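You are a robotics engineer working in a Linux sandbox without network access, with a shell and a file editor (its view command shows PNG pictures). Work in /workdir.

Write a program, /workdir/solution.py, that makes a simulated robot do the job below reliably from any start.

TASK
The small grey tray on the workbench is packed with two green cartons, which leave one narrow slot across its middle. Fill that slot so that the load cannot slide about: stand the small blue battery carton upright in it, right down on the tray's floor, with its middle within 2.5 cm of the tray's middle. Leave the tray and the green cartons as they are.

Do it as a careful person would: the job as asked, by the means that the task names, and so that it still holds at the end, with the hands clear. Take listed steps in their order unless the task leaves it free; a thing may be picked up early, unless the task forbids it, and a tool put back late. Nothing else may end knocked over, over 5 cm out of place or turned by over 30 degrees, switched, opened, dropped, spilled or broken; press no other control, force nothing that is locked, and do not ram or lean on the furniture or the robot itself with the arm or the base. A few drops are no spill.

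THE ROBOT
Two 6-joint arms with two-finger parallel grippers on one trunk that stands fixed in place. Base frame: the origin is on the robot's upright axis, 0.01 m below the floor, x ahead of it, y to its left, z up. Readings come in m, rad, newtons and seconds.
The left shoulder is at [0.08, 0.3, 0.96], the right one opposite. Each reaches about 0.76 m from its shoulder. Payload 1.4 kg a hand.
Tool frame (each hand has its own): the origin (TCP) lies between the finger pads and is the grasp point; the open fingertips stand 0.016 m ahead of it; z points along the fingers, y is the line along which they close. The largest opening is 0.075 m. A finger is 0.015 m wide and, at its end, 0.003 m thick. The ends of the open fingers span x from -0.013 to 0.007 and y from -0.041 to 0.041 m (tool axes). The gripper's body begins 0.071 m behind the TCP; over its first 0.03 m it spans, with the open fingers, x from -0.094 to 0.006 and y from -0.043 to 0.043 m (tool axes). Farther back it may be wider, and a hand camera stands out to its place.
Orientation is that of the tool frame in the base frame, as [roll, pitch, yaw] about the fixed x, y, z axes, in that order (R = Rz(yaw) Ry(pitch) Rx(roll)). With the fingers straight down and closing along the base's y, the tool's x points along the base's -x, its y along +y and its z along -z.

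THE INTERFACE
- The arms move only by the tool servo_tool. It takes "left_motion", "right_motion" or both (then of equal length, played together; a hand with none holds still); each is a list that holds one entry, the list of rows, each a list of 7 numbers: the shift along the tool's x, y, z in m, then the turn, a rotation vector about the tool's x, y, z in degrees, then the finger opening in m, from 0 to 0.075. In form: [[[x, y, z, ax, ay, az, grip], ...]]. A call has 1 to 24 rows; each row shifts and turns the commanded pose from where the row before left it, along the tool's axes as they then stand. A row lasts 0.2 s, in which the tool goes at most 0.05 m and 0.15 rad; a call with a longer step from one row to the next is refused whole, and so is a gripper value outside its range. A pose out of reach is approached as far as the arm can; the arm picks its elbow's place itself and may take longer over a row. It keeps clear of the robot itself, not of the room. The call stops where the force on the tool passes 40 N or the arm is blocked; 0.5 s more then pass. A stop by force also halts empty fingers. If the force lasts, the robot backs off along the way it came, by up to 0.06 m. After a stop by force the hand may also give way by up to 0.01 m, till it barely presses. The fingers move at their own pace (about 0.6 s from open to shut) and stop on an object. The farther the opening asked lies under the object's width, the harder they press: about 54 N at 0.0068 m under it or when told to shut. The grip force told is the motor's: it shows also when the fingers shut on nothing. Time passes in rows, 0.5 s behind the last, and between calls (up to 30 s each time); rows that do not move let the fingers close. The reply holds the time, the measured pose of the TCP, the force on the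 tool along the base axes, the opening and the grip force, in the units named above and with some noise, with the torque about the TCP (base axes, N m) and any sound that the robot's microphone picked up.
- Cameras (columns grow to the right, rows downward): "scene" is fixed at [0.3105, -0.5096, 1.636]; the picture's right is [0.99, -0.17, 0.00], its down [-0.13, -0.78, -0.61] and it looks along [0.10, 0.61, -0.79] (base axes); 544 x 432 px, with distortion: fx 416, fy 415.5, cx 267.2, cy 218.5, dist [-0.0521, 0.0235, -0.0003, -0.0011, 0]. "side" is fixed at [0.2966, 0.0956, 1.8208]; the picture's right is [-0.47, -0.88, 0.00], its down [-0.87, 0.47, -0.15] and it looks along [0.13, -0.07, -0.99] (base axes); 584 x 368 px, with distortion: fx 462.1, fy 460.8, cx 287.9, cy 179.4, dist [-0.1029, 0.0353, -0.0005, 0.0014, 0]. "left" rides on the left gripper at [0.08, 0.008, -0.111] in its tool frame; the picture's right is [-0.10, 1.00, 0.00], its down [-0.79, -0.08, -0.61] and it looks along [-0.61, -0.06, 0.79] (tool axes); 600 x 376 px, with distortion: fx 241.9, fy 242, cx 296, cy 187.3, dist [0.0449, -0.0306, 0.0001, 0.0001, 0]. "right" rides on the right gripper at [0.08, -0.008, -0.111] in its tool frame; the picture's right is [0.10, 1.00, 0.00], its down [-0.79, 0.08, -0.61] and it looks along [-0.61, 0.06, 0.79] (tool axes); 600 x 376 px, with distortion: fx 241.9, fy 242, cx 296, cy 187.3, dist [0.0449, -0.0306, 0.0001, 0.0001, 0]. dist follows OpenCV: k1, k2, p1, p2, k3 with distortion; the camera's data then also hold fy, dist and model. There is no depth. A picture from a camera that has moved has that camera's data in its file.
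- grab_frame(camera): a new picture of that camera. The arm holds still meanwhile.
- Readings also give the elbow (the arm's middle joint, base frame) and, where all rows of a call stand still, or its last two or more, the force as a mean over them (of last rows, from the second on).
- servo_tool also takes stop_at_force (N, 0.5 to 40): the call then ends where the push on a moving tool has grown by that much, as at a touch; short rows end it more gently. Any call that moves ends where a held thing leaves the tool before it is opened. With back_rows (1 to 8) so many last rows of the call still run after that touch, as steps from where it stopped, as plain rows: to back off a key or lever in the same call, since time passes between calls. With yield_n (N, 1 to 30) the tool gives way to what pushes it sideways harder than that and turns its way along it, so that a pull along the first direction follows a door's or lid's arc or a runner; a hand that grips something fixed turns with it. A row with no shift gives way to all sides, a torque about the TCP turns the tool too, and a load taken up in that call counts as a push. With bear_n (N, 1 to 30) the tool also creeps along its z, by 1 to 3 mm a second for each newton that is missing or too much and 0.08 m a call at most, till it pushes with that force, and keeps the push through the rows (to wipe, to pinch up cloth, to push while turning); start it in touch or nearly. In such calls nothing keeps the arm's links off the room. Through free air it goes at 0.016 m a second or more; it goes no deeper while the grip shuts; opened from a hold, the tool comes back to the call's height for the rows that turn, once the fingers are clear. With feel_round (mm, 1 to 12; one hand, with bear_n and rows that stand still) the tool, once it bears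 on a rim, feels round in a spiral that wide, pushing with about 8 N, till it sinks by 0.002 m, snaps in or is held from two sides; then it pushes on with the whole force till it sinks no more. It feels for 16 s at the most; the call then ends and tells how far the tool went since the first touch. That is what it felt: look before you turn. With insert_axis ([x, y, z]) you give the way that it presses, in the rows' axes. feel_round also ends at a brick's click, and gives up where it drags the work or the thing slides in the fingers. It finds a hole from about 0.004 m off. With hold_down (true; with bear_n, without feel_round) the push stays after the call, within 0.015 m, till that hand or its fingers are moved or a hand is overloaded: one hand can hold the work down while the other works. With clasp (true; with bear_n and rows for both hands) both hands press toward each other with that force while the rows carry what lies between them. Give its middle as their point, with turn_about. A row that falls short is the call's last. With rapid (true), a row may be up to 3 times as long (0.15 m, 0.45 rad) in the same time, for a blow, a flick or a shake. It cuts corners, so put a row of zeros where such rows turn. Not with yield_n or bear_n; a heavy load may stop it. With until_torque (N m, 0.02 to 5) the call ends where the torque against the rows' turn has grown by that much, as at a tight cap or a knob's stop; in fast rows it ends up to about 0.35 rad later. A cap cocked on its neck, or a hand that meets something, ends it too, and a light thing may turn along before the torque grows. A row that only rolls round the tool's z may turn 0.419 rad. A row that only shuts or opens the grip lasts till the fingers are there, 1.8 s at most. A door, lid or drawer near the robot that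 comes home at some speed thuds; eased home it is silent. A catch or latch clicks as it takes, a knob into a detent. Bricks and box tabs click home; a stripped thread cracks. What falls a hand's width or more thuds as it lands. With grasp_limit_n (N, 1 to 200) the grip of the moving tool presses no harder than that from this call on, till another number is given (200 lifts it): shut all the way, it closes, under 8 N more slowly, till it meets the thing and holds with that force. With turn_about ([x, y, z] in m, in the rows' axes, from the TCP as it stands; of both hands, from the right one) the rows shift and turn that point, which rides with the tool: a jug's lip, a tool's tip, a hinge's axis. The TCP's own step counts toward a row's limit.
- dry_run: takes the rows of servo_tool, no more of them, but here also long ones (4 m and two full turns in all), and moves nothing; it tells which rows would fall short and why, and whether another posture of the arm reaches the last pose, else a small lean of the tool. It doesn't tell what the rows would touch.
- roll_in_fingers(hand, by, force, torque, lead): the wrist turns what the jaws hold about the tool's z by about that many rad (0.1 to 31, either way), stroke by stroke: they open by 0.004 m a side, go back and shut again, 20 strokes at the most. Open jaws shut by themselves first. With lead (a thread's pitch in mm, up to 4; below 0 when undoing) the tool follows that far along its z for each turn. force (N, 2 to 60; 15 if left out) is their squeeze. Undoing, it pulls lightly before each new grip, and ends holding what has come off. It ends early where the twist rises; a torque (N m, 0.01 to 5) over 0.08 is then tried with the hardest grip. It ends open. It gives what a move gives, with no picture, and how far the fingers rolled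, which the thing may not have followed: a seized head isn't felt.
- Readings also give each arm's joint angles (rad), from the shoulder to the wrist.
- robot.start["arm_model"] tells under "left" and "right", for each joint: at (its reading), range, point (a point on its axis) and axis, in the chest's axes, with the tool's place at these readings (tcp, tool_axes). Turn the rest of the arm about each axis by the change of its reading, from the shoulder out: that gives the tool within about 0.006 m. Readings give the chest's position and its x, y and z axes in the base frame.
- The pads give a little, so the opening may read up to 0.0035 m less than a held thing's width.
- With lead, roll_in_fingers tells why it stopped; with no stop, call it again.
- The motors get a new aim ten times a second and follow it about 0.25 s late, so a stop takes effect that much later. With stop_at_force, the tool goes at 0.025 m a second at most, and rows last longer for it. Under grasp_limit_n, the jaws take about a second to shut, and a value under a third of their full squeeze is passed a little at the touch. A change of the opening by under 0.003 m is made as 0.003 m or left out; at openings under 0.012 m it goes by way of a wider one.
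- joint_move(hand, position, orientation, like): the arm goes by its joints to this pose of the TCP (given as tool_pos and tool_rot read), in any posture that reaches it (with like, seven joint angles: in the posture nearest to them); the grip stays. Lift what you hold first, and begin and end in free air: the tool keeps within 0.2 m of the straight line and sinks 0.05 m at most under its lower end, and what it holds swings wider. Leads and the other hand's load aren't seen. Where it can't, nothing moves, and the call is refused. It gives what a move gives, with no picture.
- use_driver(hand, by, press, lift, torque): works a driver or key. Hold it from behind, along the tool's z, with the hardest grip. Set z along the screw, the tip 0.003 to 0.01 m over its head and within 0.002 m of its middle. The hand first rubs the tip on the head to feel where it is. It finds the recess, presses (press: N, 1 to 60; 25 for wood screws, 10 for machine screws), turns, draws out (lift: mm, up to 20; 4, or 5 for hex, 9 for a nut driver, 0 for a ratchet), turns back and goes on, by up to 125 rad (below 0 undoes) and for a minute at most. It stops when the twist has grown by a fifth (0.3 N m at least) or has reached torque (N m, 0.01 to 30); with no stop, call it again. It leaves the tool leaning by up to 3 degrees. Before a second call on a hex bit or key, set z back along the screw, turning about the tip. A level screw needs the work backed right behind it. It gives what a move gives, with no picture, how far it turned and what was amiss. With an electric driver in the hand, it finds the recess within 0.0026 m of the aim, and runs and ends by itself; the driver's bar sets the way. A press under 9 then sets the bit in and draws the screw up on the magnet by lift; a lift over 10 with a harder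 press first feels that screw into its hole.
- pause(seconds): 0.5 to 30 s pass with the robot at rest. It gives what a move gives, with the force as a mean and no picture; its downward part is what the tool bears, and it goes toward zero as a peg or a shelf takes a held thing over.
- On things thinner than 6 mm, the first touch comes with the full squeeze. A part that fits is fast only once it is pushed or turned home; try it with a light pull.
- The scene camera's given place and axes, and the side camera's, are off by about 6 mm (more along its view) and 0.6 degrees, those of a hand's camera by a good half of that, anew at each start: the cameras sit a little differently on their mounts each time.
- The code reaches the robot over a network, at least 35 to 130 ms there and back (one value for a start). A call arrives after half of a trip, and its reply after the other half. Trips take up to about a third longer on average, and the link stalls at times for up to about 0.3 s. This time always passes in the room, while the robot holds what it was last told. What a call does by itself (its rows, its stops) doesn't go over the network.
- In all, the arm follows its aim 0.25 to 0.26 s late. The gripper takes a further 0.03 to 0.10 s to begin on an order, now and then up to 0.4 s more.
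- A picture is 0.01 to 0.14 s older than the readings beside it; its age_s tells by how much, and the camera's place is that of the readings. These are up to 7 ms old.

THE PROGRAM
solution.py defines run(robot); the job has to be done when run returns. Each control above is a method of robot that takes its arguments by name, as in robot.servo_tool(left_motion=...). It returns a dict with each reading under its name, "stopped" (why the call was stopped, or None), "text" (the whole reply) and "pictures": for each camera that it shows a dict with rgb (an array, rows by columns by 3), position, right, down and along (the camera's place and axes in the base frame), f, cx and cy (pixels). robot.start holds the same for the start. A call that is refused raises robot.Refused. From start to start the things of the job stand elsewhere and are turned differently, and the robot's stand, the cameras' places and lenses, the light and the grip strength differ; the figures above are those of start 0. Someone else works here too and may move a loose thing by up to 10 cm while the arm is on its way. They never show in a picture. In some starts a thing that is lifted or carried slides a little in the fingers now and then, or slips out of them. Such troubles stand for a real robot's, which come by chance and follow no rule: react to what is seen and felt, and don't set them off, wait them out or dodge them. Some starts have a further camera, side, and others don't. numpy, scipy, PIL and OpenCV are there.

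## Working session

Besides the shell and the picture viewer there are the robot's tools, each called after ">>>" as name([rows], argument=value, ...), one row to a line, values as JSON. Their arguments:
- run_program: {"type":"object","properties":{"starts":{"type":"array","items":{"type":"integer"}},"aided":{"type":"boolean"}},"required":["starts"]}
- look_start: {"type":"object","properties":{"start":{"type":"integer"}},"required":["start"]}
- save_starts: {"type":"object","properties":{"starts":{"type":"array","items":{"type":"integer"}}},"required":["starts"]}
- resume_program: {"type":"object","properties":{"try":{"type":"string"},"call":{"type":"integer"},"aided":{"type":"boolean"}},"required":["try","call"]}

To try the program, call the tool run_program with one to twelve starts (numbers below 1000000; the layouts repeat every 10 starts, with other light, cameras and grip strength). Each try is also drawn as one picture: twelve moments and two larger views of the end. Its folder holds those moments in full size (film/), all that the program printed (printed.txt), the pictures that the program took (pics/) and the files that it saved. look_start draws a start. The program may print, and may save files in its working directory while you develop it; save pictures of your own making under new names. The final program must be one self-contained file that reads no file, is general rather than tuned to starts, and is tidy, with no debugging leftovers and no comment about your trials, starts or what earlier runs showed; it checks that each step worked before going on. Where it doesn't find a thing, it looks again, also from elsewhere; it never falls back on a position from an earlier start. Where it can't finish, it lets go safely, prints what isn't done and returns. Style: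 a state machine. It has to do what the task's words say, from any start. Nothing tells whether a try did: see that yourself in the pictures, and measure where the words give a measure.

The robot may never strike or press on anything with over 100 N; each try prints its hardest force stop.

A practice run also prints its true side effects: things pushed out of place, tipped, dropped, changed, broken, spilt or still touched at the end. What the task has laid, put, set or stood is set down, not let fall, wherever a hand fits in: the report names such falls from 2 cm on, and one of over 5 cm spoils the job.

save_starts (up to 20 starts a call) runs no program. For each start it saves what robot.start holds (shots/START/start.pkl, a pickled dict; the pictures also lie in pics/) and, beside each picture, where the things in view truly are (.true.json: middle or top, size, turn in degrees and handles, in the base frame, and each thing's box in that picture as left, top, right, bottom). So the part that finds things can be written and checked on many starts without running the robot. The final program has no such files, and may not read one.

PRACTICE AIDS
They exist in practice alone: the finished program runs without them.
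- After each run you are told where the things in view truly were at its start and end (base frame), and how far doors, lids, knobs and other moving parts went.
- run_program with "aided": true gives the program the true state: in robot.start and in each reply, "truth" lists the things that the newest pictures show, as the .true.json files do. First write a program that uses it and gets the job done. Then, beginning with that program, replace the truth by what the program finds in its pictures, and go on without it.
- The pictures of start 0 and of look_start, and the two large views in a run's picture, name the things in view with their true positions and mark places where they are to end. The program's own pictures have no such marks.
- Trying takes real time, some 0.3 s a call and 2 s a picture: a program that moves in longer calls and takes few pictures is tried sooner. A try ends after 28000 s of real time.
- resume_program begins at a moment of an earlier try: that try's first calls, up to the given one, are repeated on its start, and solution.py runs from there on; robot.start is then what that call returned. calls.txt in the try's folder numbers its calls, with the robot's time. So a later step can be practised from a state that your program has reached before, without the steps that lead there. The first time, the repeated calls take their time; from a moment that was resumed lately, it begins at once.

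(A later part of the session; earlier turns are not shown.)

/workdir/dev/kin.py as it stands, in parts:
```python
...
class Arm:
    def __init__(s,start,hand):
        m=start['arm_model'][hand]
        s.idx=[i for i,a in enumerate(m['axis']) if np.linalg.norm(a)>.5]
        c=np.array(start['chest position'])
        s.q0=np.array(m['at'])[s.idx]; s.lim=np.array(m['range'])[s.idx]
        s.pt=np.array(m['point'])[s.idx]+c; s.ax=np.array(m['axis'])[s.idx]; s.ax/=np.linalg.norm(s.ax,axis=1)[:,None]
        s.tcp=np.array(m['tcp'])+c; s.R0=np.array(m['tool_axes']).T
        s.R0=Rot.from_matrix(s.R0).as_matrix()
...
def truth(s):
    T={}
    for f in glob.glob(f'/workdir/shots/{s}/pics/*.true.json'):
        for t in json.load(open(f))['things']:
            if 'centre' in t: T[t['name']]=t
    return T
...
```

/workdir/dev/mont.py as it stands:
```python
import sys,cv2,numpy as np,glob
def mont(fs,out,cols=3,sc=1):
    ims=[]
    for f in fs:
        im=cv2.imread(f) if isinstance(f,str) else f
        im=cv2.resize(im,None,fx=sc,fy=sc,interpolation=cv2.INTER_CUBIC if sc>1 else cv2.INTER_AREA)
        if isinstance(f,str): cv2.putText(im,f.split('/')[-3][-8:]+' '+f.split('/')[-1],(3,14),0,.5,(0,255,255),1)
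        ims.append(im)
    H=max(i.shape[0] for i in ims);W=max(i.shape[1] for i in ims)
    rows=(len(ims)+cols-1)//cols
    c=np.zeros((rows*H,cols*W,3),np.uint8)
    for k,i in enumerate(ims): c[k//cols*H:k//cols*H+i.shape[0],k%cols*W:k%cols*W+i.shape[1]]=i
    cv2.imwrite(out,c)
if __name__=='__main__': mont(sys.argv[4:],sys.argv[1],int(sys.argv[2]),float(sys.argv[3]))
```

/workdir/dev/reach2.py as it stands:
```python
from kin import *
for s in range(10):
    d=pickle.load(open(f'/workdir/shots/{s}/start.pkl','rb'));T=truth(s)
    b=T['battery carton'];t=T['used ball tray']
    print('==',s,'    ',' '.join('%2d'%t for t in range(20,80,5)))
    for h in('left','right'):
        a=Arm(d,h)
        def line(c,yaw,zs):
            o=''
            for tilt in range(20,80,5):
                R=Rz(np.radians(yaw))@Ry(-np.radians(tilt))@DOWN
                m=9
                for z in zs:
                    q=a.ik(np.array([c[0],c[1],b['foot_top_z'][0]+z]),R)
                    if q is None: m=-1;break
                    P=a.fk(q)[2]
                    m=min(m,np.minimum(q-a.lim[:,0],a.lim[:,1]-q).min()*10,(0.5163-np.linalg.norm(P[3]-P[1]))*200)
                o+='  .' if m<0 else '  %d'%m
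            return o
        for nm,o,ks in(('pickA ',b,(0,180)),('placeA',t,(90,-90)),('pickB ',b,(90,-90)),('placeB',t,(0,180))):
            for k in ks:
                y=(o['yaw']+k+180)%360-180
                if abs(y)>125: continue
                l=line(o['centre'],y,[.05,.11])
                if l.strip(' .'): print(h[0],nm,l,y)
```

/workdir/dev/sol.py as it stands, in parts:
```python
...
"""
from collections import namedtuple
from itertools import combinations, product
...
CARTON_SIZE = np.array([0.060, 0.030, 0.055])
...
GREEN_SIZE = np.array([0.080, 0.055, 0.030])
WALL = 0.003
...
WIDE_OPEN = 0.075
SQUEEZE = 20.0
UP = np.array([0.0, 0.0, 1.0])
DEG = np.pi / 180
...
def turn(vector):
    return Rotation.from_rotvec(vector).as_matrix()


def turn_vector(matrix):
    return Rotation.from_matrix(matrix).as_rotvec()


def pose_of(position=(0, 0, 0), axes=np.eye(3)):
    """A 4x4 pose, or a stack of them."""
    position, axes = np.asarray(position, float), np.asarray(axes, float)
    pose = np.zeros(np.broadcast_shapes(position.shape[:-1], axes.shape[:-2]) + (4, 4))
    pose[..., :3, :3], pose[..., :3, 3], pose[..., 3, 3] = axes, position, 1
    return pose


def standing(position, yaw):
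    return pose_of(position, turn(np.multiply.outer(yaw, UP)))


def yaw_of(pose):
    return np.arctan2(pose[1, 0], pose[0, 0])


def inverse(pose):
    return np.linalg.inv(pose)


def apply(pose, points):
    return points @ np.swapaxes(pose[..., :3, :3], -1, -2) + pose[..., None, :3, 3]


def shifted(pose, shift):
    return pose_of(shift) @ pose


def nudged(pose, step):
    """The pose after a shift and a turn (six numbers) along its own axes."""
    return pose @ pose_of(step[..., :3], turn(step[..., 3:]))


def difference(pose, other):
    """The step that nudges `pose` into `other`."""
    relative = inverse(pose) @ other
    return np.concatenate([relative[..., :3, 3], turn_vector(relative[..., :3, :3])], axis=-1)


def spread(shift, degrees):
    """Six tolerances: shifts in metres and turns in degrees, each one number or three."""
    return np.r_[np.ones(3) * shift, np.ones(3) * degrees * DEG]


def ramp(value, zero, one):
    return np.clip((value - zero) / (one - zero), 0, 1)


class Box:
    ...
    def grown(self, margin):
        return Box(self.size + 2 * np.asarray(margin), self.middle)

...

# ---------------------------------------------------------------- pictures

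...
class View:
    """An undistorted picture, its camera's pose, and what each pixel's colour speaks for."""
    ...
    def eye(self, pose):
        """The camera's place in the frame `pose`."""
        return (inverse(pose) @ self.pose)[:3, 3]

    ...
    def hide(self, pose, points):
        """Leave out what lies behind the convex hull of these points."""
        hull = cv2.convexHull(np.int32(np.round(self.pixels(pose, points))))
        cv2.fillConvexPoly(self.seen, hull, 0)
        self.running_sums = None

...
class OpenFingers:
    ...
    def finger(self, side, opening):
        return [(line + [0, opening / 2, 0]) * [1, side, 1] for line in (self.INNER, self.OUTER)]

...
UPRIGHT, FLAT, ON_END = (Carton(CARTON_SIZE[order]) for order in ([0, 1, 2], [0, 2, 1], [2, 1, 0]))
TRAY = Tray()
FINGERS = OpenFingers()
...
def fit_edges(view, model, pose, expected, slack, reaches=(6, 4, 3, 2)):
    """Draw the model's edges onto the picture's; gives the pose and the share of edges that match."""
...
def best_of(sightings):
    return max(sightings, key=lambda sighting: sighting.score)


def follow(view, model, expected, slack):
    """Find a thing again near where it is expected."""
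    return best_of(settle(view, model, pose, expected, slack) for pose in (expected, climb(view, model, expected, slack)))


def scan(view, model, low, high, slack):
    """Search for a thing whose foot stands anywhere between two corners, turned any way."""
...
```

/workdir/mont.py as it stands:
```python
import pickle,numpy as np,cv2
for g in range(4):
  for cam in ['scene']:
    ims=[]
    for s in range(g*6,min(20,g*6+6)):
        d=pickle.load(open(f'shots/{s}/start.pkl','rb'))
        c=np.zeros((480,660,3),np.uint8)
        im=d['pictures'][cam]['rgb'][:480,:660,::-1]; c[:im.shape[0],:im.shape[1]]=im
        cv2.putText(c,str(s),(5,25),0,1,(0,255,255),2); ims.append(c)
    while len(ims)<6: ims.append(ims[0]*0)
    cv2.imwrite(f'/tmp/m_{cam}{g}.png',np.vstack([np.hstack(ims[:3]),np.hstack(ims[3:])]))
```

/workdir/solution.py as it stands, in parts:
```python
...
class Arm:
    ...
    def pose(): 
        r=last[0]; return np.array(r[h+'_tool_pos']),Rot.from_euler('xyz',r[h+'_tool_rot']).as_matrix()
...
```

View /workdir/start0/pics/000_scene.png

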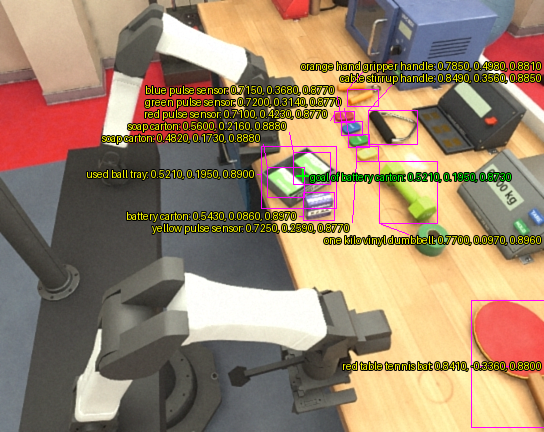

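```bash
cd /workdir/dev && python3 - <<'E'
from kin import *
for s in range(10):
    T=truth(s);b=T['battery carton'];t=T['used ball tray']
    near=sorted([(np.hypot(*(np.array(v['centre'][:2])-b['centre'][:2])),k) for k,v in T.items() if k not in('battery carton','used ball tray','soap carton') and v['centre'][2]>.8])[:2]
    near2=sorted([(np.hypot(*(np.array(v['centre'][:2])-t['centre'][:2])),k) for k,v in T.items() if k not in('battery carton','used ball tray','soap carton') and v['centre'][2]>.8])[:1]
    print(s,b['centre'],b['yaw'],'|',t['centre'],(t['yaw']+180)%180-90,'|',[(round(a,2),k[:14]) for a,k in near],[(round(a,2),k[:14]) for a,k in near2])
E
python3 reach2.py | grep -v B
```

```text
0 [0.543, 0.086, 0.897] 5.0 | [0.521, 0.195, 0.89] -61.0 | [(np.float64(0.23), 'one kilo vinyl'), (np.float64(0.25), 'yellow pulse s')] [(np.float64(0.21), 'yellow pulse s')]
1 [0.529, -0.105, 0.897] 3.0 | [0.498, 0.067, 0.889] 68.0 | [(np.float64(0.28), 'green tape rol'), (np.float64(0.35), 'yellow pulse s')] [(np.float64(0.24), 'yellow pulse s')]
2 [0.481, -0.14, 0.895] 1.0 | [0.526, 0.064, 0.888] 43.0 | [(np.float64(0.3), 'green tape rol'), (np.float64(0.39), 'yellow pulse s')] [(np.float64(0.21), 'yellow pulse s')]
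3 [0.472, -0.141, 0.89] -1.0 | [0.492, 0.109, 0.882] 5.0 | [(np.float64(0.29), 'one kilo vinyl'), (np.float64(0.34), 'green tape rol')] [(np.float64(0.22), 'yellow pulse s')]
4 [0.459, -0.103, 0.891] -7.0 | [0.554, 0.061, 0.884] 34.0 | [(np.float64(0.25), 'green tape rol'), (np.float64(0.28), 'one kilo vinyl')] [(np.float64(0.18), 'yellow pulse s')]
5 [0.592, -0.042, 0.88] -2.0 | [0.565, 0.192, 0.872] 41.0 | [(np.float64(0.27), 'yellow pulse s'), (np.float64(0.27), 'green tape rol')] [(np.float64(0.19), 'yellow pulse s')]
6 [0.492, 0.02, 0.882] 4.0 | [0.513, 0.156, 0.875] 40.0 | [(np.float64(0.29), 'one kilo vinyl'), (np.float64(0.32), 'yellow pulse s')] [(np.float64(0.23), 'yellow pulse s')]
7 [0.539, 0.076, 0.895] 7.0 | [0.542, 0.249, 0.887] -62.0 | [(np.float64(0.24), 'one kilo vinyl'), (np.float64(0.26), 'green tape rol')] [(np.float64(0.19), 'yellow pulse s')]
8 [0.538, 0.025, 0.893] 1.0 | [0.568, 0.204, 0.886] 30.0 | [(np.float64(0.24), 'green tape rol'), (np.float64(0.28), 'yellow pulse s')] [(np.float64(0.18), 'yellow pulse s')]
9 [0.595, -0.1, 0.883] 1.0 | [0.555, 0.075, 0.876] 75.0 | [(np.float64(0.33), 'yellow pulse s'), (np.float64(0.38), 'green pulse se')] [(np.float64(0.22), 'yellow pulse s')]
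== 0      20 25 30 35 40 45 50 55 60 65 70 75
l pickA    .  .  2  5  7  9  9  9  9  9  9  8 5.0
l placeA   1  2  3  5  6  7  8  7  6  6  5  4 -61.0
r pickA    .  .  .  .  .  .  0  3  7  8  8  8 5.0
== 1      20 25 30 35 40 45 50 55 60 65 70 75
l pickA    .  .  .  .  .  .  .  .  2  5  6  6 3.0
r pickA    .  3  5  7  8  9  9  9  9  9  9  8 3.0
r placeA   .  .  .  .  2  6  9  9  9  9  9  9 68.0
== 2      20 25 30 35 40 45 50 55 60 65 70 75
l pickA    .  .  .  .  .  .  .  .  2  6  6  5 1.0
l placeA   .  .  .  .  .  .  .  0  1  2  3  2 43.0
r pickA    3  5  6  8  9  9  9  9  8  7  6  6 1.0
r placeA   .  .  .  .  2  6  9  9  9  9  9  9 43.0
== 3      20 25 30 35 40 45 50 55 60 65 70 75
l pickA    .  .  .  .  .  .  .  1  5  6  6  5 -1.0
l placeA   3  4  6  7  8  9  9  9  9  8  8  7 5.0
r pickA    4  5  7  8  9  9  9  8  7  7  6  5 -1.0
r placeA   .  .  .  .  .  0  3  6  8  7  7  7 5.0
== 4      20 25 30 35 40 45 50 55 60 65 70 75
l pickA    .  .  .  .  1  4  8  9  8  7  7  7 -7.0
l placeA   .  .  .  .  .  .  1  3  5  4  4  3 34.0
r pickA    3  4  6  7  8  9  9  9  8  8  7  6 -7.0
r placeA   .  .  .  .  .  2  7  9  9  9  9  9 34.0
== 5      20 25 30 35 40 45 50 55 60 65 70 75
l pickA    .  .  .  .  .  .  .  3  7  9  9  8 -2.0
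l placeA   .  .  1  3  4  6  7  7  6  5  4  4 41.0
r pickA    .  .  .  .  0  4  8  9  9  9  9  9 -2.0
r placeA   .  .  .  .  .  .  .  .  .  1  5  7 41.0
== 6      20 25 30 35 40 45 50 55 60 65 70 75
l pickA    .  1  4  5  7  8  9  9  8  7  7  7 4.0
l placeA   1  2  3  4  4  5  6  6  5  4  4  3 40.0
r pickA    .  .  1  5  7  8  9  9  9  8  8  8 4.0
r placeA   .  .  .  .  .  .  2  6  9  9  9  9 40.0
== 7      20 25 30 35 40 45 50 55 60 65 70 75
l pickA    .  .  2  5  7  8  9  9  9  8  8  8 7.0
l placeA   .  1  2  3  4  5  6  6  5  5  4  3 -62.0
r pickA    .  .  .  .  .  .  2  6  9  9  8  8 7.0
== 8      20 25 30 35 40 45 50 55 60 65 70 75
l pickA    .  .  .  2  5  8  9  9  9  9  8  8 1.0
l placeA   .  .  2  4  6  7  9  8  7  7  6  6 30.0
r pickA    .  .  .  .  0  4  7  9  9  8  8  8 1.0
r placeA   .  .  .  .  .  .  .  .  .  .  1  3 30.0
== 9      20 25 30 35 40 45 50 55 60 65 70 75
l pickA    .  .  .  .  .  .  .  .  .  0  3  6 1.0
r pickA    .  .  .  1  5  9  9  9  9  9  9  8 1.0
r placeA   .  .  .  .  .  .  .  2  6  8  7  7 75.0
```

View /workdir/runs/006_start15/film.png

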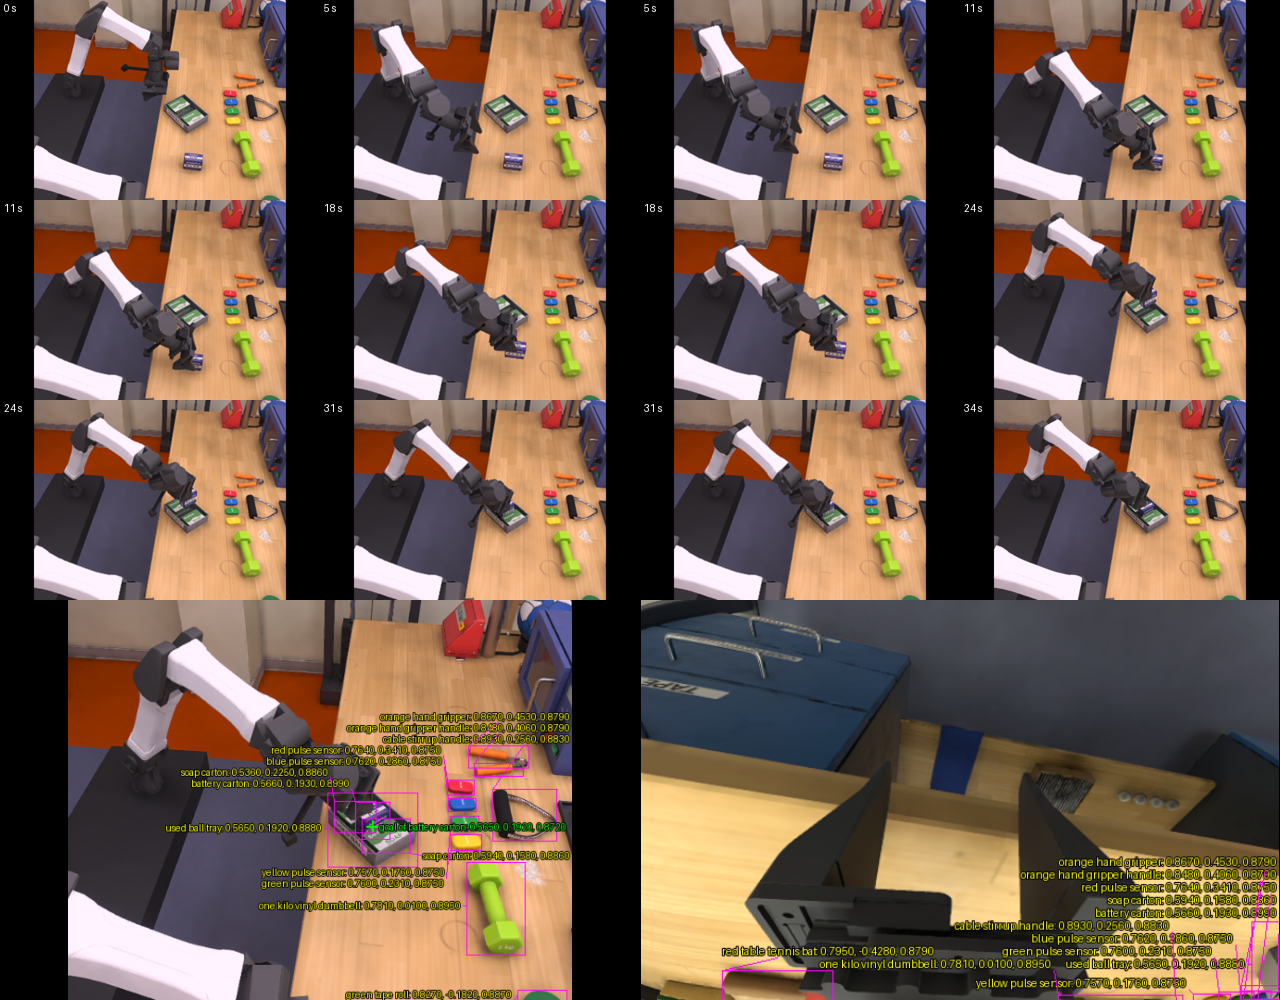

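```bash
cd /workdir && ls runs/006_start15/pics | head -30; python3 dev/mont.py /tmp/a.png 3 0.8 $(ls runs/006_start15/pics/*left.png | sed -n '2p;4p;6p;7p;9p;11p') $(ls runs/006_start16/pics/*left.png | sed -n '2p;4p;6p;7p;9p;11p')
```

```text
000_left.json
000_left.png
000_right.json
000_right.png
000_scene.json
000_scene.png
000_side.json
000_side.png
005_left.json
005_left.png
008_left.json
008_left.png
011_left.json
011_left.png
015_left.json
015_left.png
017_left.json
017_left.png
021_left.json
021_left.png
024_left.json
024_left.png
028_left.json
028_left.png
031_left.json
031_left.png
033_left.json
033_left.png
036_left.json
036_left.png
```

View /tmp/a.png

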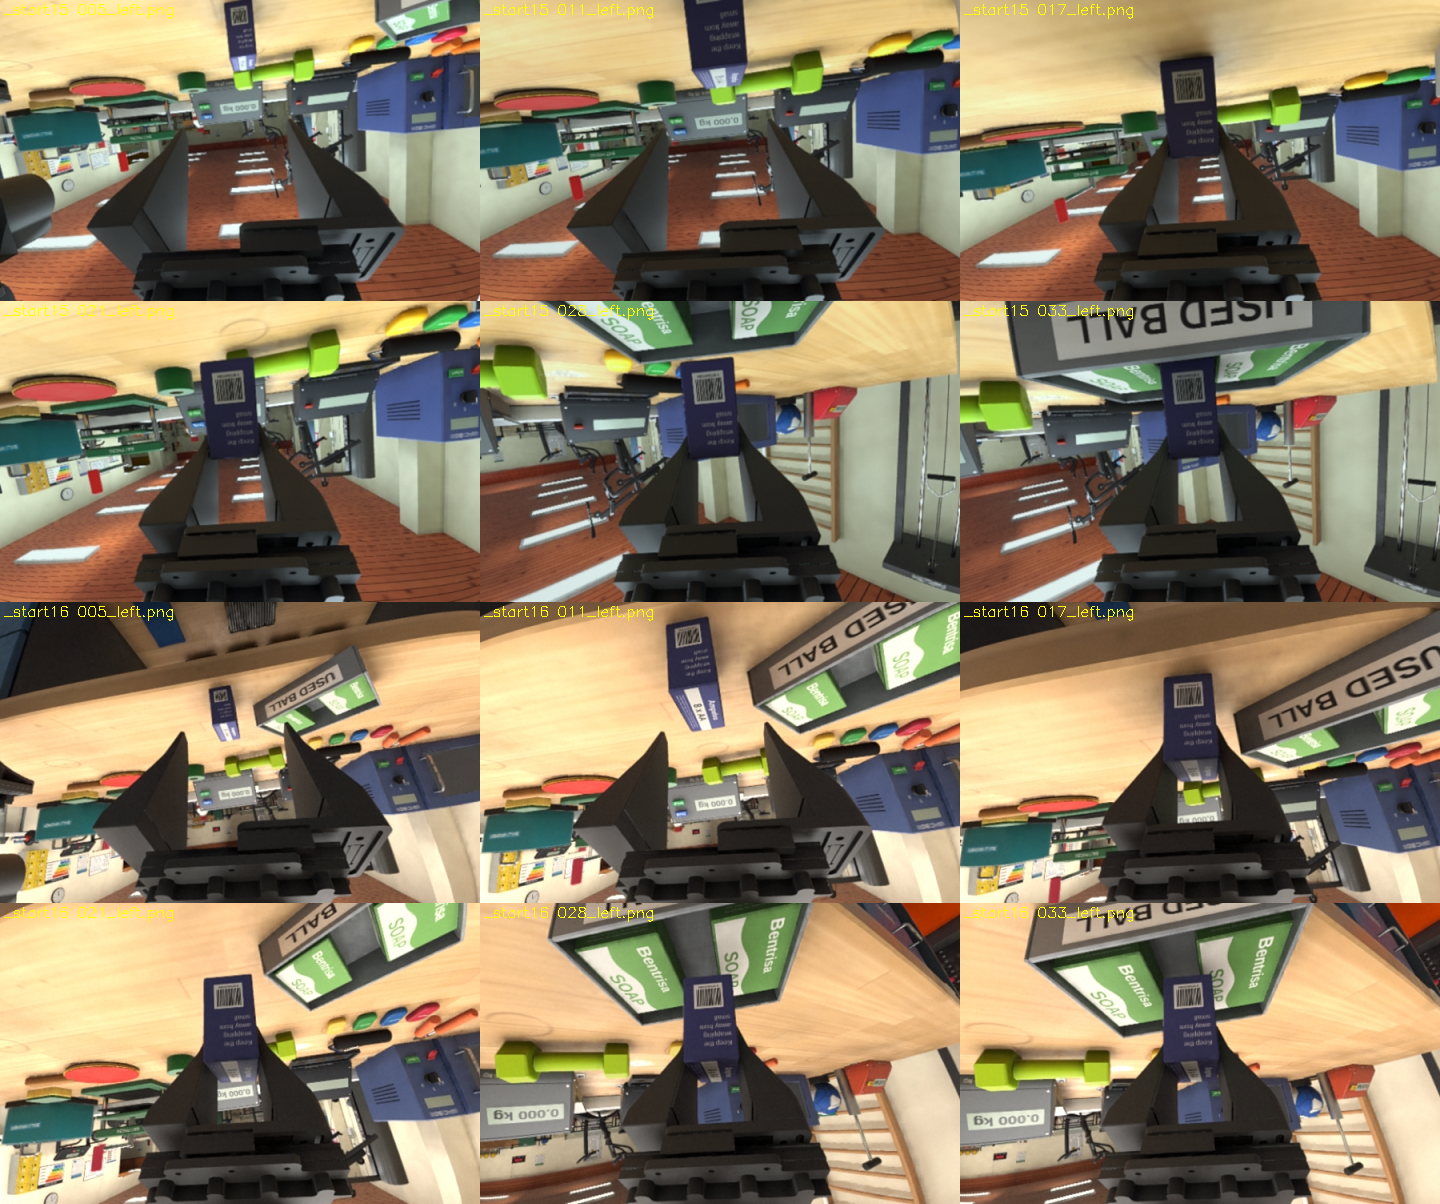

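```bash
cd /workdir/dev && cat play.py | head -40; python3 play.py | head -60
```

```text
import pickle,numpy as np
np.set_printoptions(linewidth=220,suppress=True)
for s in(10,19):
    h,log=pickle.load(open(f'../runs/006_start{s}/log.pkl','rb'))
    Q=[];C=[0]
    for tag,r in log:
        if tag=='hover' and 'time' in r: q0=np.array(r[h+'_joint angles'])
        if tag.startswith('play'): Q.append(np.array(r[h+'_joint angles'])-q0);C.append(C[-1]+4*int(tag[4:]))
    Q=np.array(Q)[:,[0,1,3,4,5,6]]*1000*[1,-1,-1,-1,1,1];C=np.array(C[1:])
    print(s);print('cmd',' '.join('%3d'%v for v in C))
    for j in range(6): print('j%d '%j,' '.join('%3d'%round(v) for v in Q[:,j]))
for s in (12,18):
  h,log=pickle.load(open(f'../runs/006_start{s}/log.pkl','rb'))
  for tag,r in log:
    if 'time' in r and tag in (('g','close','lift') if s==12 else ('hover3','in','in2','open')): print(tag,r['time'],r[h+'_tool_pos'],r[h+'_force'],r[h+'_width'],r[h+'_grip_force'],r['stopped'],[l for l in r['text'].split('\n') if not l.startswith(('left','right','chest','time'))])
10
cmd   4   8  12  16  20  24  28  32  28  24  20  16  12   8   4   0  -4  -8 -12 -16 -20 -24 -20 -16 -12  -8  -4   0   4   8  12  16  20  24  28  32
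j0    1   3   7   8  14  19  22  28  28  26  24  19  14  10   5   1  -2  -6  -9 -14 -18 -21 -21 -18 -16 -13  -7  -2   3   5   8  12  15  17  22  26
j1    2   2   2   2   4   6   9  14  16  16  16  14  14   7   7   0  -3  -5 -10 -10 -19 -20 -20 -20 -19 -20 -17 -12  -1   0   0   6   9  11  16  23
j2    4   4  14  14  18  23  25  23  23  23  21  21  12  11   9   4   0 -12  -8 -21 -21 -26 -26 -21 -19 -17  -8  -7 -10  -3   2   0  14  14  21  16
j3    2  13   9  16  16  21  28  30  35  28  25  16  18   9   7   7   2   4 -12  -7 -15 -14 -12 -14  -5   0   0   6  16  11  14  27  21  25  27  37
j4    0   0   4   4  11  16  19  25  25  23  18  12  12   7   4  -3  -3  -7 -12 -16 -19 -21 -23 -19 -17 -12 -10  -3   0   0   7  11  16  16  21  25
j5    0   0   4   5   9  16  19  25  28  23  19  16  11   7  -1  -5  -5  -5 -14 -15 -22 -22 -22 -19 -15 -14 -10  -5   4   5   7  12  18  19  26  28
19
cmd   4   8  12  16  20  24  28  32  28  24  20  16  12   8   4   0  -4  -8 -12 -16 -20 -24 -20 -16 -12  -8  -4   0   4   8  12  16  20  24  28  32
j0    7   8  15  17  22  26  29  35  35  31  29  26  21  15  14  10   5   3  -2  -6  -9 -14 -14  -9  -9  -7  -4   1   5  10  14  15  21  26  31  35
j1   -2  -2  -2   4   5   4  11  16  16  16   9   5   4   0   0   0  -3 -14 -21 -23 -23 -24 -24 -23 -23 -23 -23 -19 -19 -14 -14  -9  -5   2   7  12
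j2   -5  -2  -2  -2  19  17  17  35  14  21  37  19  10  -4  -9 -14 -11  -5 -12 -26 -28 -40 -42 -12 -16   7  -7 -12  16   2  14  21  17  12  19  12
j3    7  16  16  23  12  19  25  14  26  16   0   4   2  14   5   0  -7 -14 -19 -17 -14 -14 -12 -26 -19 -26 -12  -3 -14   5   2  11  16  26  32  40
j4    0   0   7   9  14  19  22  28  26  26  21  15  10   9   5   2  -2  -5 -11 -14 -16 -23 -23 -23 -21 -21 -16 -12  -5  -2   0   3   7  15  19  22
j5    2   9   9  17  21  24  30  31  31  28  23  17  17  10   5   2  -4  -7 -11 -14 -14 -19 -19 -19 -19 -18 -11  -4  -4   0   3   7  16  21  26  28
g 10.3 [0.483, -0.1393, 0.911] [0.1, 0.2, 2.9] 0.075 0.1 None []
g 11.1 [0.4805, -0.1404, 0.9061] [-3.3, -1.7, 0.7] 0.075 0.0 None []
close 14.2 [0.4803, -0.1396, 0.9055] [1.2, 1.2, 1.2] 0.0297 19.4 None []
lift 17.9 [0.4815, -0.1402, 0.9788] [2.5, 1.7, 1.3] 0.0 18.8 stopped in row 9 (right hand): the held thing left the tool; the commanded pose is now the measured one ['stopped in row 9 (right hand): the held thing left the tool; the commanded pose is now the measured one']
lift 18.7 [0.4798, -0.1398, 0.979] [3.3, 0.8, 0.0] 0.0 19.2 None []
hover3 24.5 [0.5673, 0.205, 0.9465] [-8.3, 1.8, -3.3] 0.0297 19.6 None []
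hover3 25.3 [0.5672, 0.2048, 0.9466] [-2.3, -0.2, -2.1] 0.0297 19.6 None []
in 27.1 [0.5709, 0.2032, 0.9323] [-0.7, -0.1, 0.3] 0.0297 19.6 None []
in2 29.4 [0.569, 0.2045, 0.9056] [-0.6, 0.0, 1.1] 0.0297 19.2 None []
open 30.5 [0.569, 0.2045, 0.9055] [-1.7, 0.4, 1.1] 0.0498 0.1 None []
```

```bash
cd /workdir/dev && cat > parts/3_arm.py <<'E'

# ---------------------------------------------------------------- arms

class Dropped(Exception):
    """The carton is no longer between the fingers."""


class Stuck(Exception):
    """A step did not work out; the text says which."""


class Linkage:
    """An arm's chain of joints, to tell beforehand what it can reach."""

    def __init__(self, model, chest):
        turning = np.linalg.norm(model["axis"], axis=1) > 0.5
        self.angles, self.ranges, self.points, self.axes = (
            np.array(model[key])[turning] for key in ("at", "range", "point", "axis"))
        self.tool = pose_of(model["tcp"], np.transpose(model["tool_axes"]))
        self.chest = chest

    def posture(self, angles):
        """The tool's pose and the joints' points and axes, for each row of angles."""
        link, points, axes = np.tile(self.chest, (len(angles), 1, 1)), [], []
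        for point, axis, change in zip(self.points, self.axes, (angles - self.angles).T):
            points.append(apply(link, point[None])[:, 0])
            axes.append(link[:, :3, :3] @ axis)
            rotation = turn(np.outer(change, axis))
            link = link @ pose_of(point - rotation @ point, rotation)
        return link @ self.tool, np.stack(points, axis=1), np.stack(axes, axis=1)

    def ease(self, tools):
        """For each tool pose 1 where it is well within reach, falling to 0 at a limit of the arm."""
        goals = tools.reshape(-1, 4, 4)
        angles = np.tile(self.angles, (len(goals), 1))
        low, high = self.ranges.T
        for _ in range(16):
            reached, points, axes = self.posture(angles)
            twist = turn_vector(goals[:, :3, :3] @ np.swapaxes(reached[:, :3, :3], 1, 2))
            miss = np.c_[goals[:, :3, 3] - reached[:, :3, 3], 0.2 * twist]
            effects = np.concatenate([np.cross(axes, reached[:, None, :3, 3] - points), 0.2 * axes], axis=2)
            damped = effects @ np.swapaxes(effects, 1, 2) + 1e-4 * np.eye(6)
            step = np.linalg.solve(damped, effects @ miss[..., None])[..., 0]
            angles = np.clip(angles + step / np.maximum(1, np.abs(step).max(1, keepdims=True) / 0.4), low, high)
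        shoulder, elbow, wrist = (points[:, joint] for joint in (1, 2, 3))
        upper, fore, both = np.linalg.norm([elbow - shoulder, wrist - elbow, wrist - shoulder], axis=2)
        room = np.minimum(np.minimum(angles - low, high - angles).min(1) / 0.35, (upper + fore - both) / 0.032)
        return (np.clip(room, 0, 1) * (np.linalg.norm(miss, axis=1) < 0.001)).reshape(tools.shape[:-2])


class Arm:
    """One arm with its gripper and hand camera.

    Friction keeps the tool off its aim, so each move shifts the aim by what the readings
    still lack, and is repeated until they agree with the goal.
    """
    PALM = Box([0.1, 0.13, 0.02], [-0.044, 0, -0.07])

    def __init__(self, robot, hand):
        self.robot, self.hand = robot, hand
        chest = pose_of(robot.start["chest position"], np.transpose(robot.start["chest axes"]))
        self.linkage = Linkage(robot.start["arm_model"][hand], chest)
        self.read(robot.start)
        self.aim = self.home = self.tool
        self.opening = WIDE_OPEN
        self.holding = False
        self.mount = None

    def read(self, reply):
        axes = Rotation.from_euler("xyz", reply[f"{self.hand}_tool_rot"]).as_matrix()
        self.tool = pose_of(reply[f"{self.hand}_tool_pos"], axes)
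        self.width = reply[f"{self.hand}_width"]

    def servo(self, rows, **options):
        reply = self.robot.servo_tool(**{f"{self.hand}_motion": [np.asarray(rows).tolist()]}, **options)
        self.read(reply)
        if reply["stopped"]:
            self.aim = self.tool
        if self.holding and self.width < CARTON_SIZE.min() / 2:
            self.holding = False
            raise Dropped
        if reply["stopped"]:
            raise Stuck(reply["stopped"])

    def step(self, goal, speed=0.1):
        """One straight move that carries the aim as far as the tool is from the goal."""
        shift = goal[:3, 3] - self.tool[:3, 3]
        twist = turn_vector(goal[:3, :3] @ self.tool[:3, :3].T)
        count = int(np.ceil(max(np.linalg.norm(shift), 0.25 * np.linalg.norm(twist), 1e-6) / (0.2 * speed)))
        for first in range(0, count, 24):
            rows = []
            for _ in range(min(24, count - first)):
                axes = self.aim[:3, :3]
                rows.append(np.r_[axes.T @ shift / count, axes.T @ twist / count / DEG, self.opening])
                self.aim = pose_of(self.aim[:3, 3] + shift / count, turn(twist / count) @ axes)
            self.servo(rows)

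    def move(self, goal, tolerance=spread(0.008, 3), part=np.eye(4), speed=0.1, tries=4):
        """Bring `part`, a frame that rides with the tool, to the goal; tells whether it got there."""
        for _ in range(tries):
            miss = difference(goal, self.tool @ part)
            if np.all(np.abs(miss) <= tolerance):
                return True
            self.step(nudged(goal, miss * (np.abs(miss) < tolerance / 2)) @ inverse(part), speed)
        return np.all(np.abs(difference(goal, self.tool @ part)) <= tolerance)

    def lag(self):
        """How far the tool stands above its aim."""
        return self.tool[2, 3] - self.aim[2, 3]

    def grip(self, opening):
        self.opening, self.holding = opening, False
        self.servo([[0, 0, 0, 0, 0, 0, opening]], grasp_limit_n=SQUEEZE)

    def picture(self):
        return self.robot.grab_frame(camera=self.hand)["pictures"][self.hand]

    def find_mount(self):
        """Learn where the camera really sits on the hand from how it sees the open fingers."""
        view = View(self.picture())
        tool, matching = fit_edges(view, FINGERS, self.tool, self.tool, spread(0.004, 0.3), (20, 12, 6, 3, 2))
        self.mount = inverse(tool if matching > 0.5 else self.tool) @ view.pose
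        note('mount', self.hand, matching, difference(self.tool, tool) / spread(.001, 1))

    def look(self):
        """The hand camera's view, with the hand itself left out."""
        view = View(self.picture(), self.tool @ self.mount)
        view.hide(self.tool, self.PALM.corners)
        for side in (-1, 1):
            view.hide(self.tool, np.vstack(FINGERS.finger(side, self.width)))
        return view

E
cat > parts/4_job.py <<'E'

# ---------------------------------------------------------------- planning

# `grasp` is the tool's pose in the carton's frame; `start` and `end` are poses of that frame.
Transfer = namedtuple("Transfer", "arm model grasp start end")

HALF_TURN = standing((0, 0, 0), np.pi)
SEAT = pose_of(UP * (WALL + UPRIGHT.rest))
FOOT = pose_of(-UP * UPRIGHT.rest)
SLOT_DEPTH = GREEN_SIZE[2]


def grasp_of(model, tilt, depth=0.021):
    """The tool across the carton's y, leaning back by `tilt`, its tips `depth` under the carton's top."""
    axes = turn([0, -tilt, 0]) @ np.diag([-1.0, 1.0, -1.0])
    lowest = min((axes @ tip)[2] for tip in (FINGERS.INNER[0], FINGERS.OUTER[0]))
    return pose_of([-0.006 * np.sin(tilt), 0, model.rest - depth - lowest], axes)


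def plan_direct(arms, carton, tray):
    tilts = np.arange(30, 61, 2)
    grasps = np.array([grasp_of(UPRIGHT, tilt * DEG) for tilt in tilts])
    best, best_value = None, 0.15
    for arm, start, end in product(arms, (carton, carton @ HALF_TURN), (tray @ SEAT, tray @ SEAT @ HALF_TURN)):
        tools = np.array([shifted(pose, UP * height) @ grasps for pose in (start, end) for height in (0, 0.05)])
        ease = arm.linkage.ease(tools).min(0)
        values = ease * (1 - 0.15 * ramp(tilts, 30, 60) - 0.2 * ramp(tilts, 54, 60))
        if values.max() > best_value:
            best, best_value = Transfer(arm, UPRIGHT, grasps[values.argmax()], start, end), values.max()
            note('option', arm.hand, tilts[values.argmax()], values.max())
    return best


# ---------------------------------------------------------------- the job

class Job:
    """The state machine: each state is a method that returns the next one."""
    SURE = 0.62

    def __init__(self, robot):
        self.robot = robot
        self.arms = [Arm(robot, hand) for hand in ("left", "right")]
        self.cameras = [name for name in ("scene", "side") if name in robot.start["pictures"]]
        self.tray = self.carton = self.transfer = self.arm = self.held = None

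    def run(self):
        state, visits = self.prepare, Counter()
        while state:
            visits[state.__name__] += 1
            note('==', state.__name__)
            if visits[state.__name__] > 6:
                print("gave up")
                return
            try:
                state = state()
            except Dropped:
                note('DROPPED', self.arm.tool[:3, 3])
                self.arm.grip(WIDE_OPEN)
                self.arm.move(shifted(self.arm.tool, UP * 0.05))
                self.arm.look()
                state = self.survey
            except Stuck as trouble:
                print('stuck', trouble)
                return

    def park(self, arm):
        side = np.sign(arm.home[1, 3])
        goal = standing([0.28, 0.47 * side, arm.home[2, 3] + 0.12], 0.6 * side) @ pose_of(axes=arm.home[:3, :3])
        arm.move(goal, spread(0.03, 8), speed=0.17)

    def prepare(self):
        for arm in self.arms:
            arm.move(shifted(arm.home, [-0.01, 0, 0.12]), spread(0.03, 8), speed=0.17)
            arm.find_mount()
        return self.survey

    def survey(self):
        for arm in self.arms:
            self.park(arm)
        views = [View(self.robot.grab_frame(camera=name)["pictures"][name]) for name in self.cameras]
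        trays = [scan(view, TRAY, [0.3, -0.5, 0.80], [0.85, 0.5, 0.92], spread([0.01, 0.01, 0.015], [0.3, 0.3, 8])) for view in views]
        tray = best_of(trays)
        bench = tray.pose[2, 3]
        cartons = [scan(view, UPRIGHT, [0.3, -0.5, bench], [0.85, 0.5, bench], spread([0.008, 0.008, 0.002], [0.3, 0.3, 10])) for view in views]
        carton = best_of(cartons)
        for s in trays + cartons:
            note('seen', s.score, s.pose[:3, 3] * 1000, yaw_of(s.pose) / DEG)
        if min(tray.score, carton.score) < 0.5:
            raise Stuck("not found")
        self.tray, self.carton = (standing(s.pose[:3, 3], yaw_of(s.pose)) for s in (tray, carton))
        return self.plan

    def plan(self):
        self.transfer = plan_direct(self.arms, self.carton, self.tray)
        if self.transfer is None:
            raise Stuck("out of reach")
        self.arm, self.carton, self.tray = self.transfer.arm, self.transfer.start, self.transfer.end @ inverse(SEAT)
        return self.approach

    def find(self, view, model, expected, slack):
        sighting = follow(view, model, expected, slack)
        note('follow', sighting.score, difference(expected, sighting.pose) / spread(.001, 1))
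        if sighting.score < self.SURE:
            foot = expected[:3, 3] - UP * model.rest
            other = scan(view, model, foot - [0.12, 0.12, 0], foot + [0.12, 0.12, 0], spread(0.01, [3, 3, 8]))
            note('scan', other.score, difference(expected, other.pose) / spread(.001, 1))
            sighting = best_of([sighting, other])
        if sighting.score < 0.45:
            return None
        return sighting.pose if sighting.pose[:3, 0] @ expected[:3, 0] > 0 else sighting.pose @ HALF_TURN

    def approach(self):
        arm, grasp = self.arm, self.transfer.grasp
        for offset, slack in (([-0.11, 0, 0.06], spread(0.012, 3)), ([-0.03, 0, 0.04], spread(0.006, 2))):
            arm.move(self.carton @ pose_of(offset) @ grasp, speed=0.15)
            seen = self.find(arm.look(), self.transfer.model, self.carton, slack)
            if seen is None:
                return self.survey
            moved = np.any(np.abs(difference(self.carton, seen)) > spread(0.035, 12))
            self.carton = seen
            if moved:
                return self.plan
        return self.grasp

    def grasp(self):
        arm, model, part = self.arm, self.transfer.model, inverse(self.transfer.grasp)
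        tolerance = spread([0.005, 0.002, 0.0025], [1.5, 2.5, 2])
        for _ in range(4):
            arm.move(self.carton, 0.6 * tolerance, part, speed=0.05)
            seen = self.find(arm.look(), model, self.carton, spread(0.004, 1.5))
            if seen is None or np.any(np.abs(difference(self.carton, seen)) > spread(0.015, 12)):
                arm.move(shifted(arm.tool, UP * 0.06))
                return self.survey
            self.carton = seen
            note('grasp miss', difference(seen, arm.tool @ part) / spread(.001, 1))
            if np.all(np.abs(difference(seen, arm.tool @ part)) < tolerance):
                break
        arm.grip(0)
        if abs(arm.width - model.box.size[1]) > 0.005:
            raise Dropped
        arm.holding = True
        self.held = nudged(part, difference(part, inverse(arm.tool) @ self.carton) * [1, 0, 1, 0, 1, 0])
        return self.lift

    def track_held(self, view, slack):
        arm, model = self.arm, self.transfer.model
        sighting = follow(view, model, arm.tool @ self.held, slack)
        note('held', sighting.score, difference(arm.tool @ inverse(self.transfer.grasp), sighting.pose) / spread(.001, 1))
        if sighting.score > 0.5:
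            self.held = inverse(arm.tool) @ sighting.pose
        view.hide(arm.tool @ self.held, model.box.grown(0.001).corners)

    def lift(self):
        arm = self.arm
        arm.move(self.carton @ pose_of(UP * 0.068), spread([0.01, 0.01, 0.004], 4), self.held, speed=0.05)
        self.track_held(arm.look(), spread([0.004, 0.0015, 0.005], [0.7, 3, 0.7]))
        return self.carry

    def carry(self):
        arm = self.arm
        for offset, slack in (([-0.05, 0, 0.068], spread(0.012, 3)), ([0, 0, 0.05], spread(0.005, 1.5))):
            arm.move(self.tray @ SEAT @ pose_of(offset), spread(0.005, 2), self.held, speed=0.08)
            view = arm.look()
            self.track_held(view, spread([0.003, 0.0002, 0.004], [0.1, 3, 0.1]))
            seen = self.find(view, TRAY, self.tray, slack)
            if seen is None:
                raise Stuck("tray lost")
            self.tray = seen
        return self.align

    def foot_in_slot(self):
        """Look, and give the offset of the carton's foot from its place on the tray's floor."""
        view = self.arm.look()
        self.track_held(view, spread([0.003, 0.0002, 0.004], [0.1, 3, 0.1]))
        seen = self.find(view, TRAY, self.tray, spread(0.003, 1))
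        if seen is None:
            raise Stuck("tray lost")
        self.tray = seen
        miss = difference(self.tray @ SEAT @ FOOT, self.arm.tool @ self.held @ FOOT)
        note('   FOOT', miss / spread(.001, 1), 'lag', self.arm.lag() * 1000)
        return miss

    def align(self):
        tolerance = spread([0.005, 0.0007, 0.003], [1.0, 2.0, 0.7])
        hover = np.r_[UP * (SLOT_DEPTH + 0.006), 0, 0, 0]
        for _ in range(6):
            self.arm.move(nudged(self.tray @ SEAT @ FOOT, hover), 0.7 * tolerance, self.held @ FOOT, speed=0.03, tries=8)
            if np.all(np.abs(self.foot_in_slot() - hover) < tolerance):
                break
        return self.insert

    def insert(self):
        arm = self.arm
        height, stalled = SLOT_DEPTH + 0.006, 0
        for _ in range(12):
            before = arm.tool[2, 3]
            arm.step(self.tray @ SEAT @ pose_of(UP * (height - 0.01)) @ inverse(self.held), speed=0.02)
            height = self.foot_in_slot()[2]
            sunk = before - arm.tool[2, 3]
            note('sunk', sunk * 1000)
            stalled = stalled + 1 if sunk < 0.003 else 0
            if stalled >= (1 if height < 0.005 else 2):
                break
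        return self.release if height < 0.006 else self.align

    def release(self):
        arm = self.arm
        arm.step(shifted(arm.tool, UP * max(arm.lag() - 0.002, 0)), speed=0.03)
        self.carton = arm.tool @ self.held
        arm.grip(0.055)
        arm.move(shifted(arm.tool, self.tray[:3, :3] @ [-0.01, 0, 0.045]), speed=0.05)
        arm.move(shifted(arm.tool, self.tray[:3, :3] @ [-0.04, 0, 0.0]), speed=0.05)
        return self.verify

    def verify(self):
        view = self.arm.look()
        carton = follow(view, UPRIGHT, self.tray @ SEAT, spread(0.005, 2))
        view.hide(carton.pose, UPRIGHT.box.corners)
        tray = follow(view, TRAY, self.tray, spread(0.005, 2))
        note('verify', carton.score, tray.score, difference(tray.pose @ SEAT, carton.pose) / spread(.001, 1))
        self.park(self.arm)


def run(robot):
    Job(robot).run()
E
sed -i 's/^from collections import namedtuple/from collections import Counter, namedtuple/' parts/1_head.py
cat > debug.py <<'E'


# ---- development wrapper
import pickle as _pk, traceback as _tb, time as _time
_LOG = []; _NOTES = []
def note(*a):
    def f(x):
        if isinstance(x, np.ndarray): return '[' + ' '.join('%.1f' % v if abs(x).max() > 1.5 or len(x) == 6 else '%.3f' % v for v in x.ravel()) + ']'
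        return '%.2f' % x if isinstance(x, (float, np.floating)) else str(x)
    _NOTES.append('%3d ' % len(_LOG) + ' '.join(map(f, a)))
class _Robot:
    def __init__(s, r): s.r = r; s.start = r.start; s.Refused = r.Refused
    def __getattr__(s, n):
        def call(**k):
            o = getattr(s.r, n)(**k); _LOG.append((n, k, o))
            if o.get('stopped'): note('STOPPED', o['stopped'])
            return o
        return call
_run = run
def run(robot):
    try: _run(_Robot(robot))
    except Exception: print(_tb.format_exc()); note(_tb.format_exc())
    note('cpu', _time.process_time())
    open('notes.txt', 'w').write('\n'.join(_NOTES) + '\n')
    def slim(o):
        o = dict(o); o['pictures'] = {c: {k: v for k, v in p.items() if k != 'rgb'} for c, p in o.get('pictures', {}).items()}; return o
    _pk.dump([('start', {}, slim(robot.start))] + [(n, k, slim(o)) for n, k, o in _LOG], open('log.pkl', 'wb'))
E
cat > build.sh <<'E'
cd /workdir/dev; cat parts/*.py debug.py > sol.py; cp sol.py ../solution.py
E
cp ../solution.py exp_aided.py; sh build.sh; cat > t_plan.py <<'E'
from sol import *
import sol,pickle,time
from kin import truth
class R: pass
for s in range(10):
    r=R();r.start=pickle.load(open(f'../shots/{s}/start.pkl','rb'));T=truth(s)
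    j=Job(r);t=T['used ball tray'];b=T['battery carton']
    tt=standing(np.array(t['centre'])-[0,0,.02],(t['yaw']+90)*DEG);bb=standing(b['centre'],b['yaw']*DEG)
    t0=time.time();plan_direct(j.arms,bb,tt);a=j.arms[0]
    print(s,sol._NOTES,time.time()-t0,a.linkage.ease(np.array([shifted(a.home,[-.01,0,.12]),standing([0.28, 0.47, a.home[2, 3] + 0.12], 0.6) @ pose_of(axes=a.home[:3, :3])])));sol._NOTES.clear()
E
python3 t_plan.py
```

```text
0 ['  0 option left 34 0.98'] 0.06943202018737793 [0.01302355 0.18864649]
1 ['  0 option right 44 0.93'] 0.06560182571411133 [0.36228039 0.31034491]
2 ['  0 option left 60 0.29', '  0 option right 44 0.93'] 0.06624412536621094 [0.35932213 0.30657035]
3 ['  0 option left 60 0.65', '  0 option right 54 0.88'] 0.07192254066467285 [0.09296761 0.26829174]
4 ['  0 option left 58 0.67', '  0 option right 48 0.91'] 0.06912636756896973 [0.09304855 0.27482905]
5 ['  0 option left 58 0.73'] 0.06728124618530273 [0.04590894 0.21917317]
6 ['  0 option left 32 0.99'] 0.06733870506286621 [0.12134665 0.30209569]
7 ['  0 option left 34 0.97'] 0.06924009323120117 [0.12415473 0.30903155]
8 ['  0 option left 40 0.95'] 0.06763386726379395 [0.10696037 0.2890224 ]
9 ['  0 option right 58 0.70'] 0.07182693481445312 [0.12214987 0.30337267]
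```

```bash
cd /workdir/dev && python3 - <<'E'
import re
s=open('parts/4_job.py').read()
s=s.replace('''def grasp_of(model, tilt, depth=0.021):
    """The tool across the carton's y, leaning back by `tilt`, its tips `depth` under the carton's top."""
    axes = turn([0, -tilt, 0]) @ np.diag([-1.0, 1.0, -1.0])
''','''def leaning(tilt):
    """The tool's axes when it closes along y and its fingers point `tilt` ahead of straight down."""
    return turn([0, -tilt, 0]) @ np.diag([-1.0, 1.0, -1.0])


def grasp_of(model, tilt, depth=0.021):
    """The tool across the carton's y, its tips `depth` under the carton's top."""
    axes = leaning(tilt)
''')
s=s.replace("standing([0.28, 0.47 * side, arm.home[2, 3] + 0.12], 0.6 * side) @ pose_of(axes=arm.home[:3, :3])","standing([0.32, 0.44 * side, arm.home[2, 3] + 0.11], 0.5 * side) @ pose_of(axes=leaning(15 * DEG))")
s=s.replace("arm.move(shifted(arm.home, [-0.01, 0, 0.12]),","arm.move(pose_of(arm.home[:3, 3] + UP * 0.1, leaning(8 * DEG)),")
open('parts/4_job.py','w').write(s)
s=open('t_plan.py').read()
s=s.replace("np.array([shifted(a.home,[-.01,0,.12]),standing([0.28, 0.47, a.home[2, 3] + 0.12], 0.6) @ pose_of(axes=a.home[:3, :3])])","np.array([pose_of(a.home[:3, 3] + UP * 0.1, leaning(8 * DEG)),standing([0.32, 0.44, a.home[2, 3] + 0.11], 0.5) @ pose_of(axes=leaning(15*DEG))])")
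open('t_plan.py','w').write(s)
E
sh build.sh; python3 t_plan.py | cut -d']' -f2-
```

```text
 0.07095813751220703 [0.76056973 1.        ]
 0.06888675689697266 [0.92058942 1.        ]
 0.06805300712585449 [0.92226971 1.        ]
 0.07144618034362793 [0.79307563 1.        ]
 0.07436084747314453 [0.78143218 1.        ]
 0.07183504104614258 [0.77560148 1.        ]
 0.07249140739440918 [0.79836547 1.        ]
 0.07331466674804688 [0.7871958 1.       ]
 0.07080078125 [0.78471571 1.        ]
 0.07337450981140137 [0.79376768 1.        ]
```

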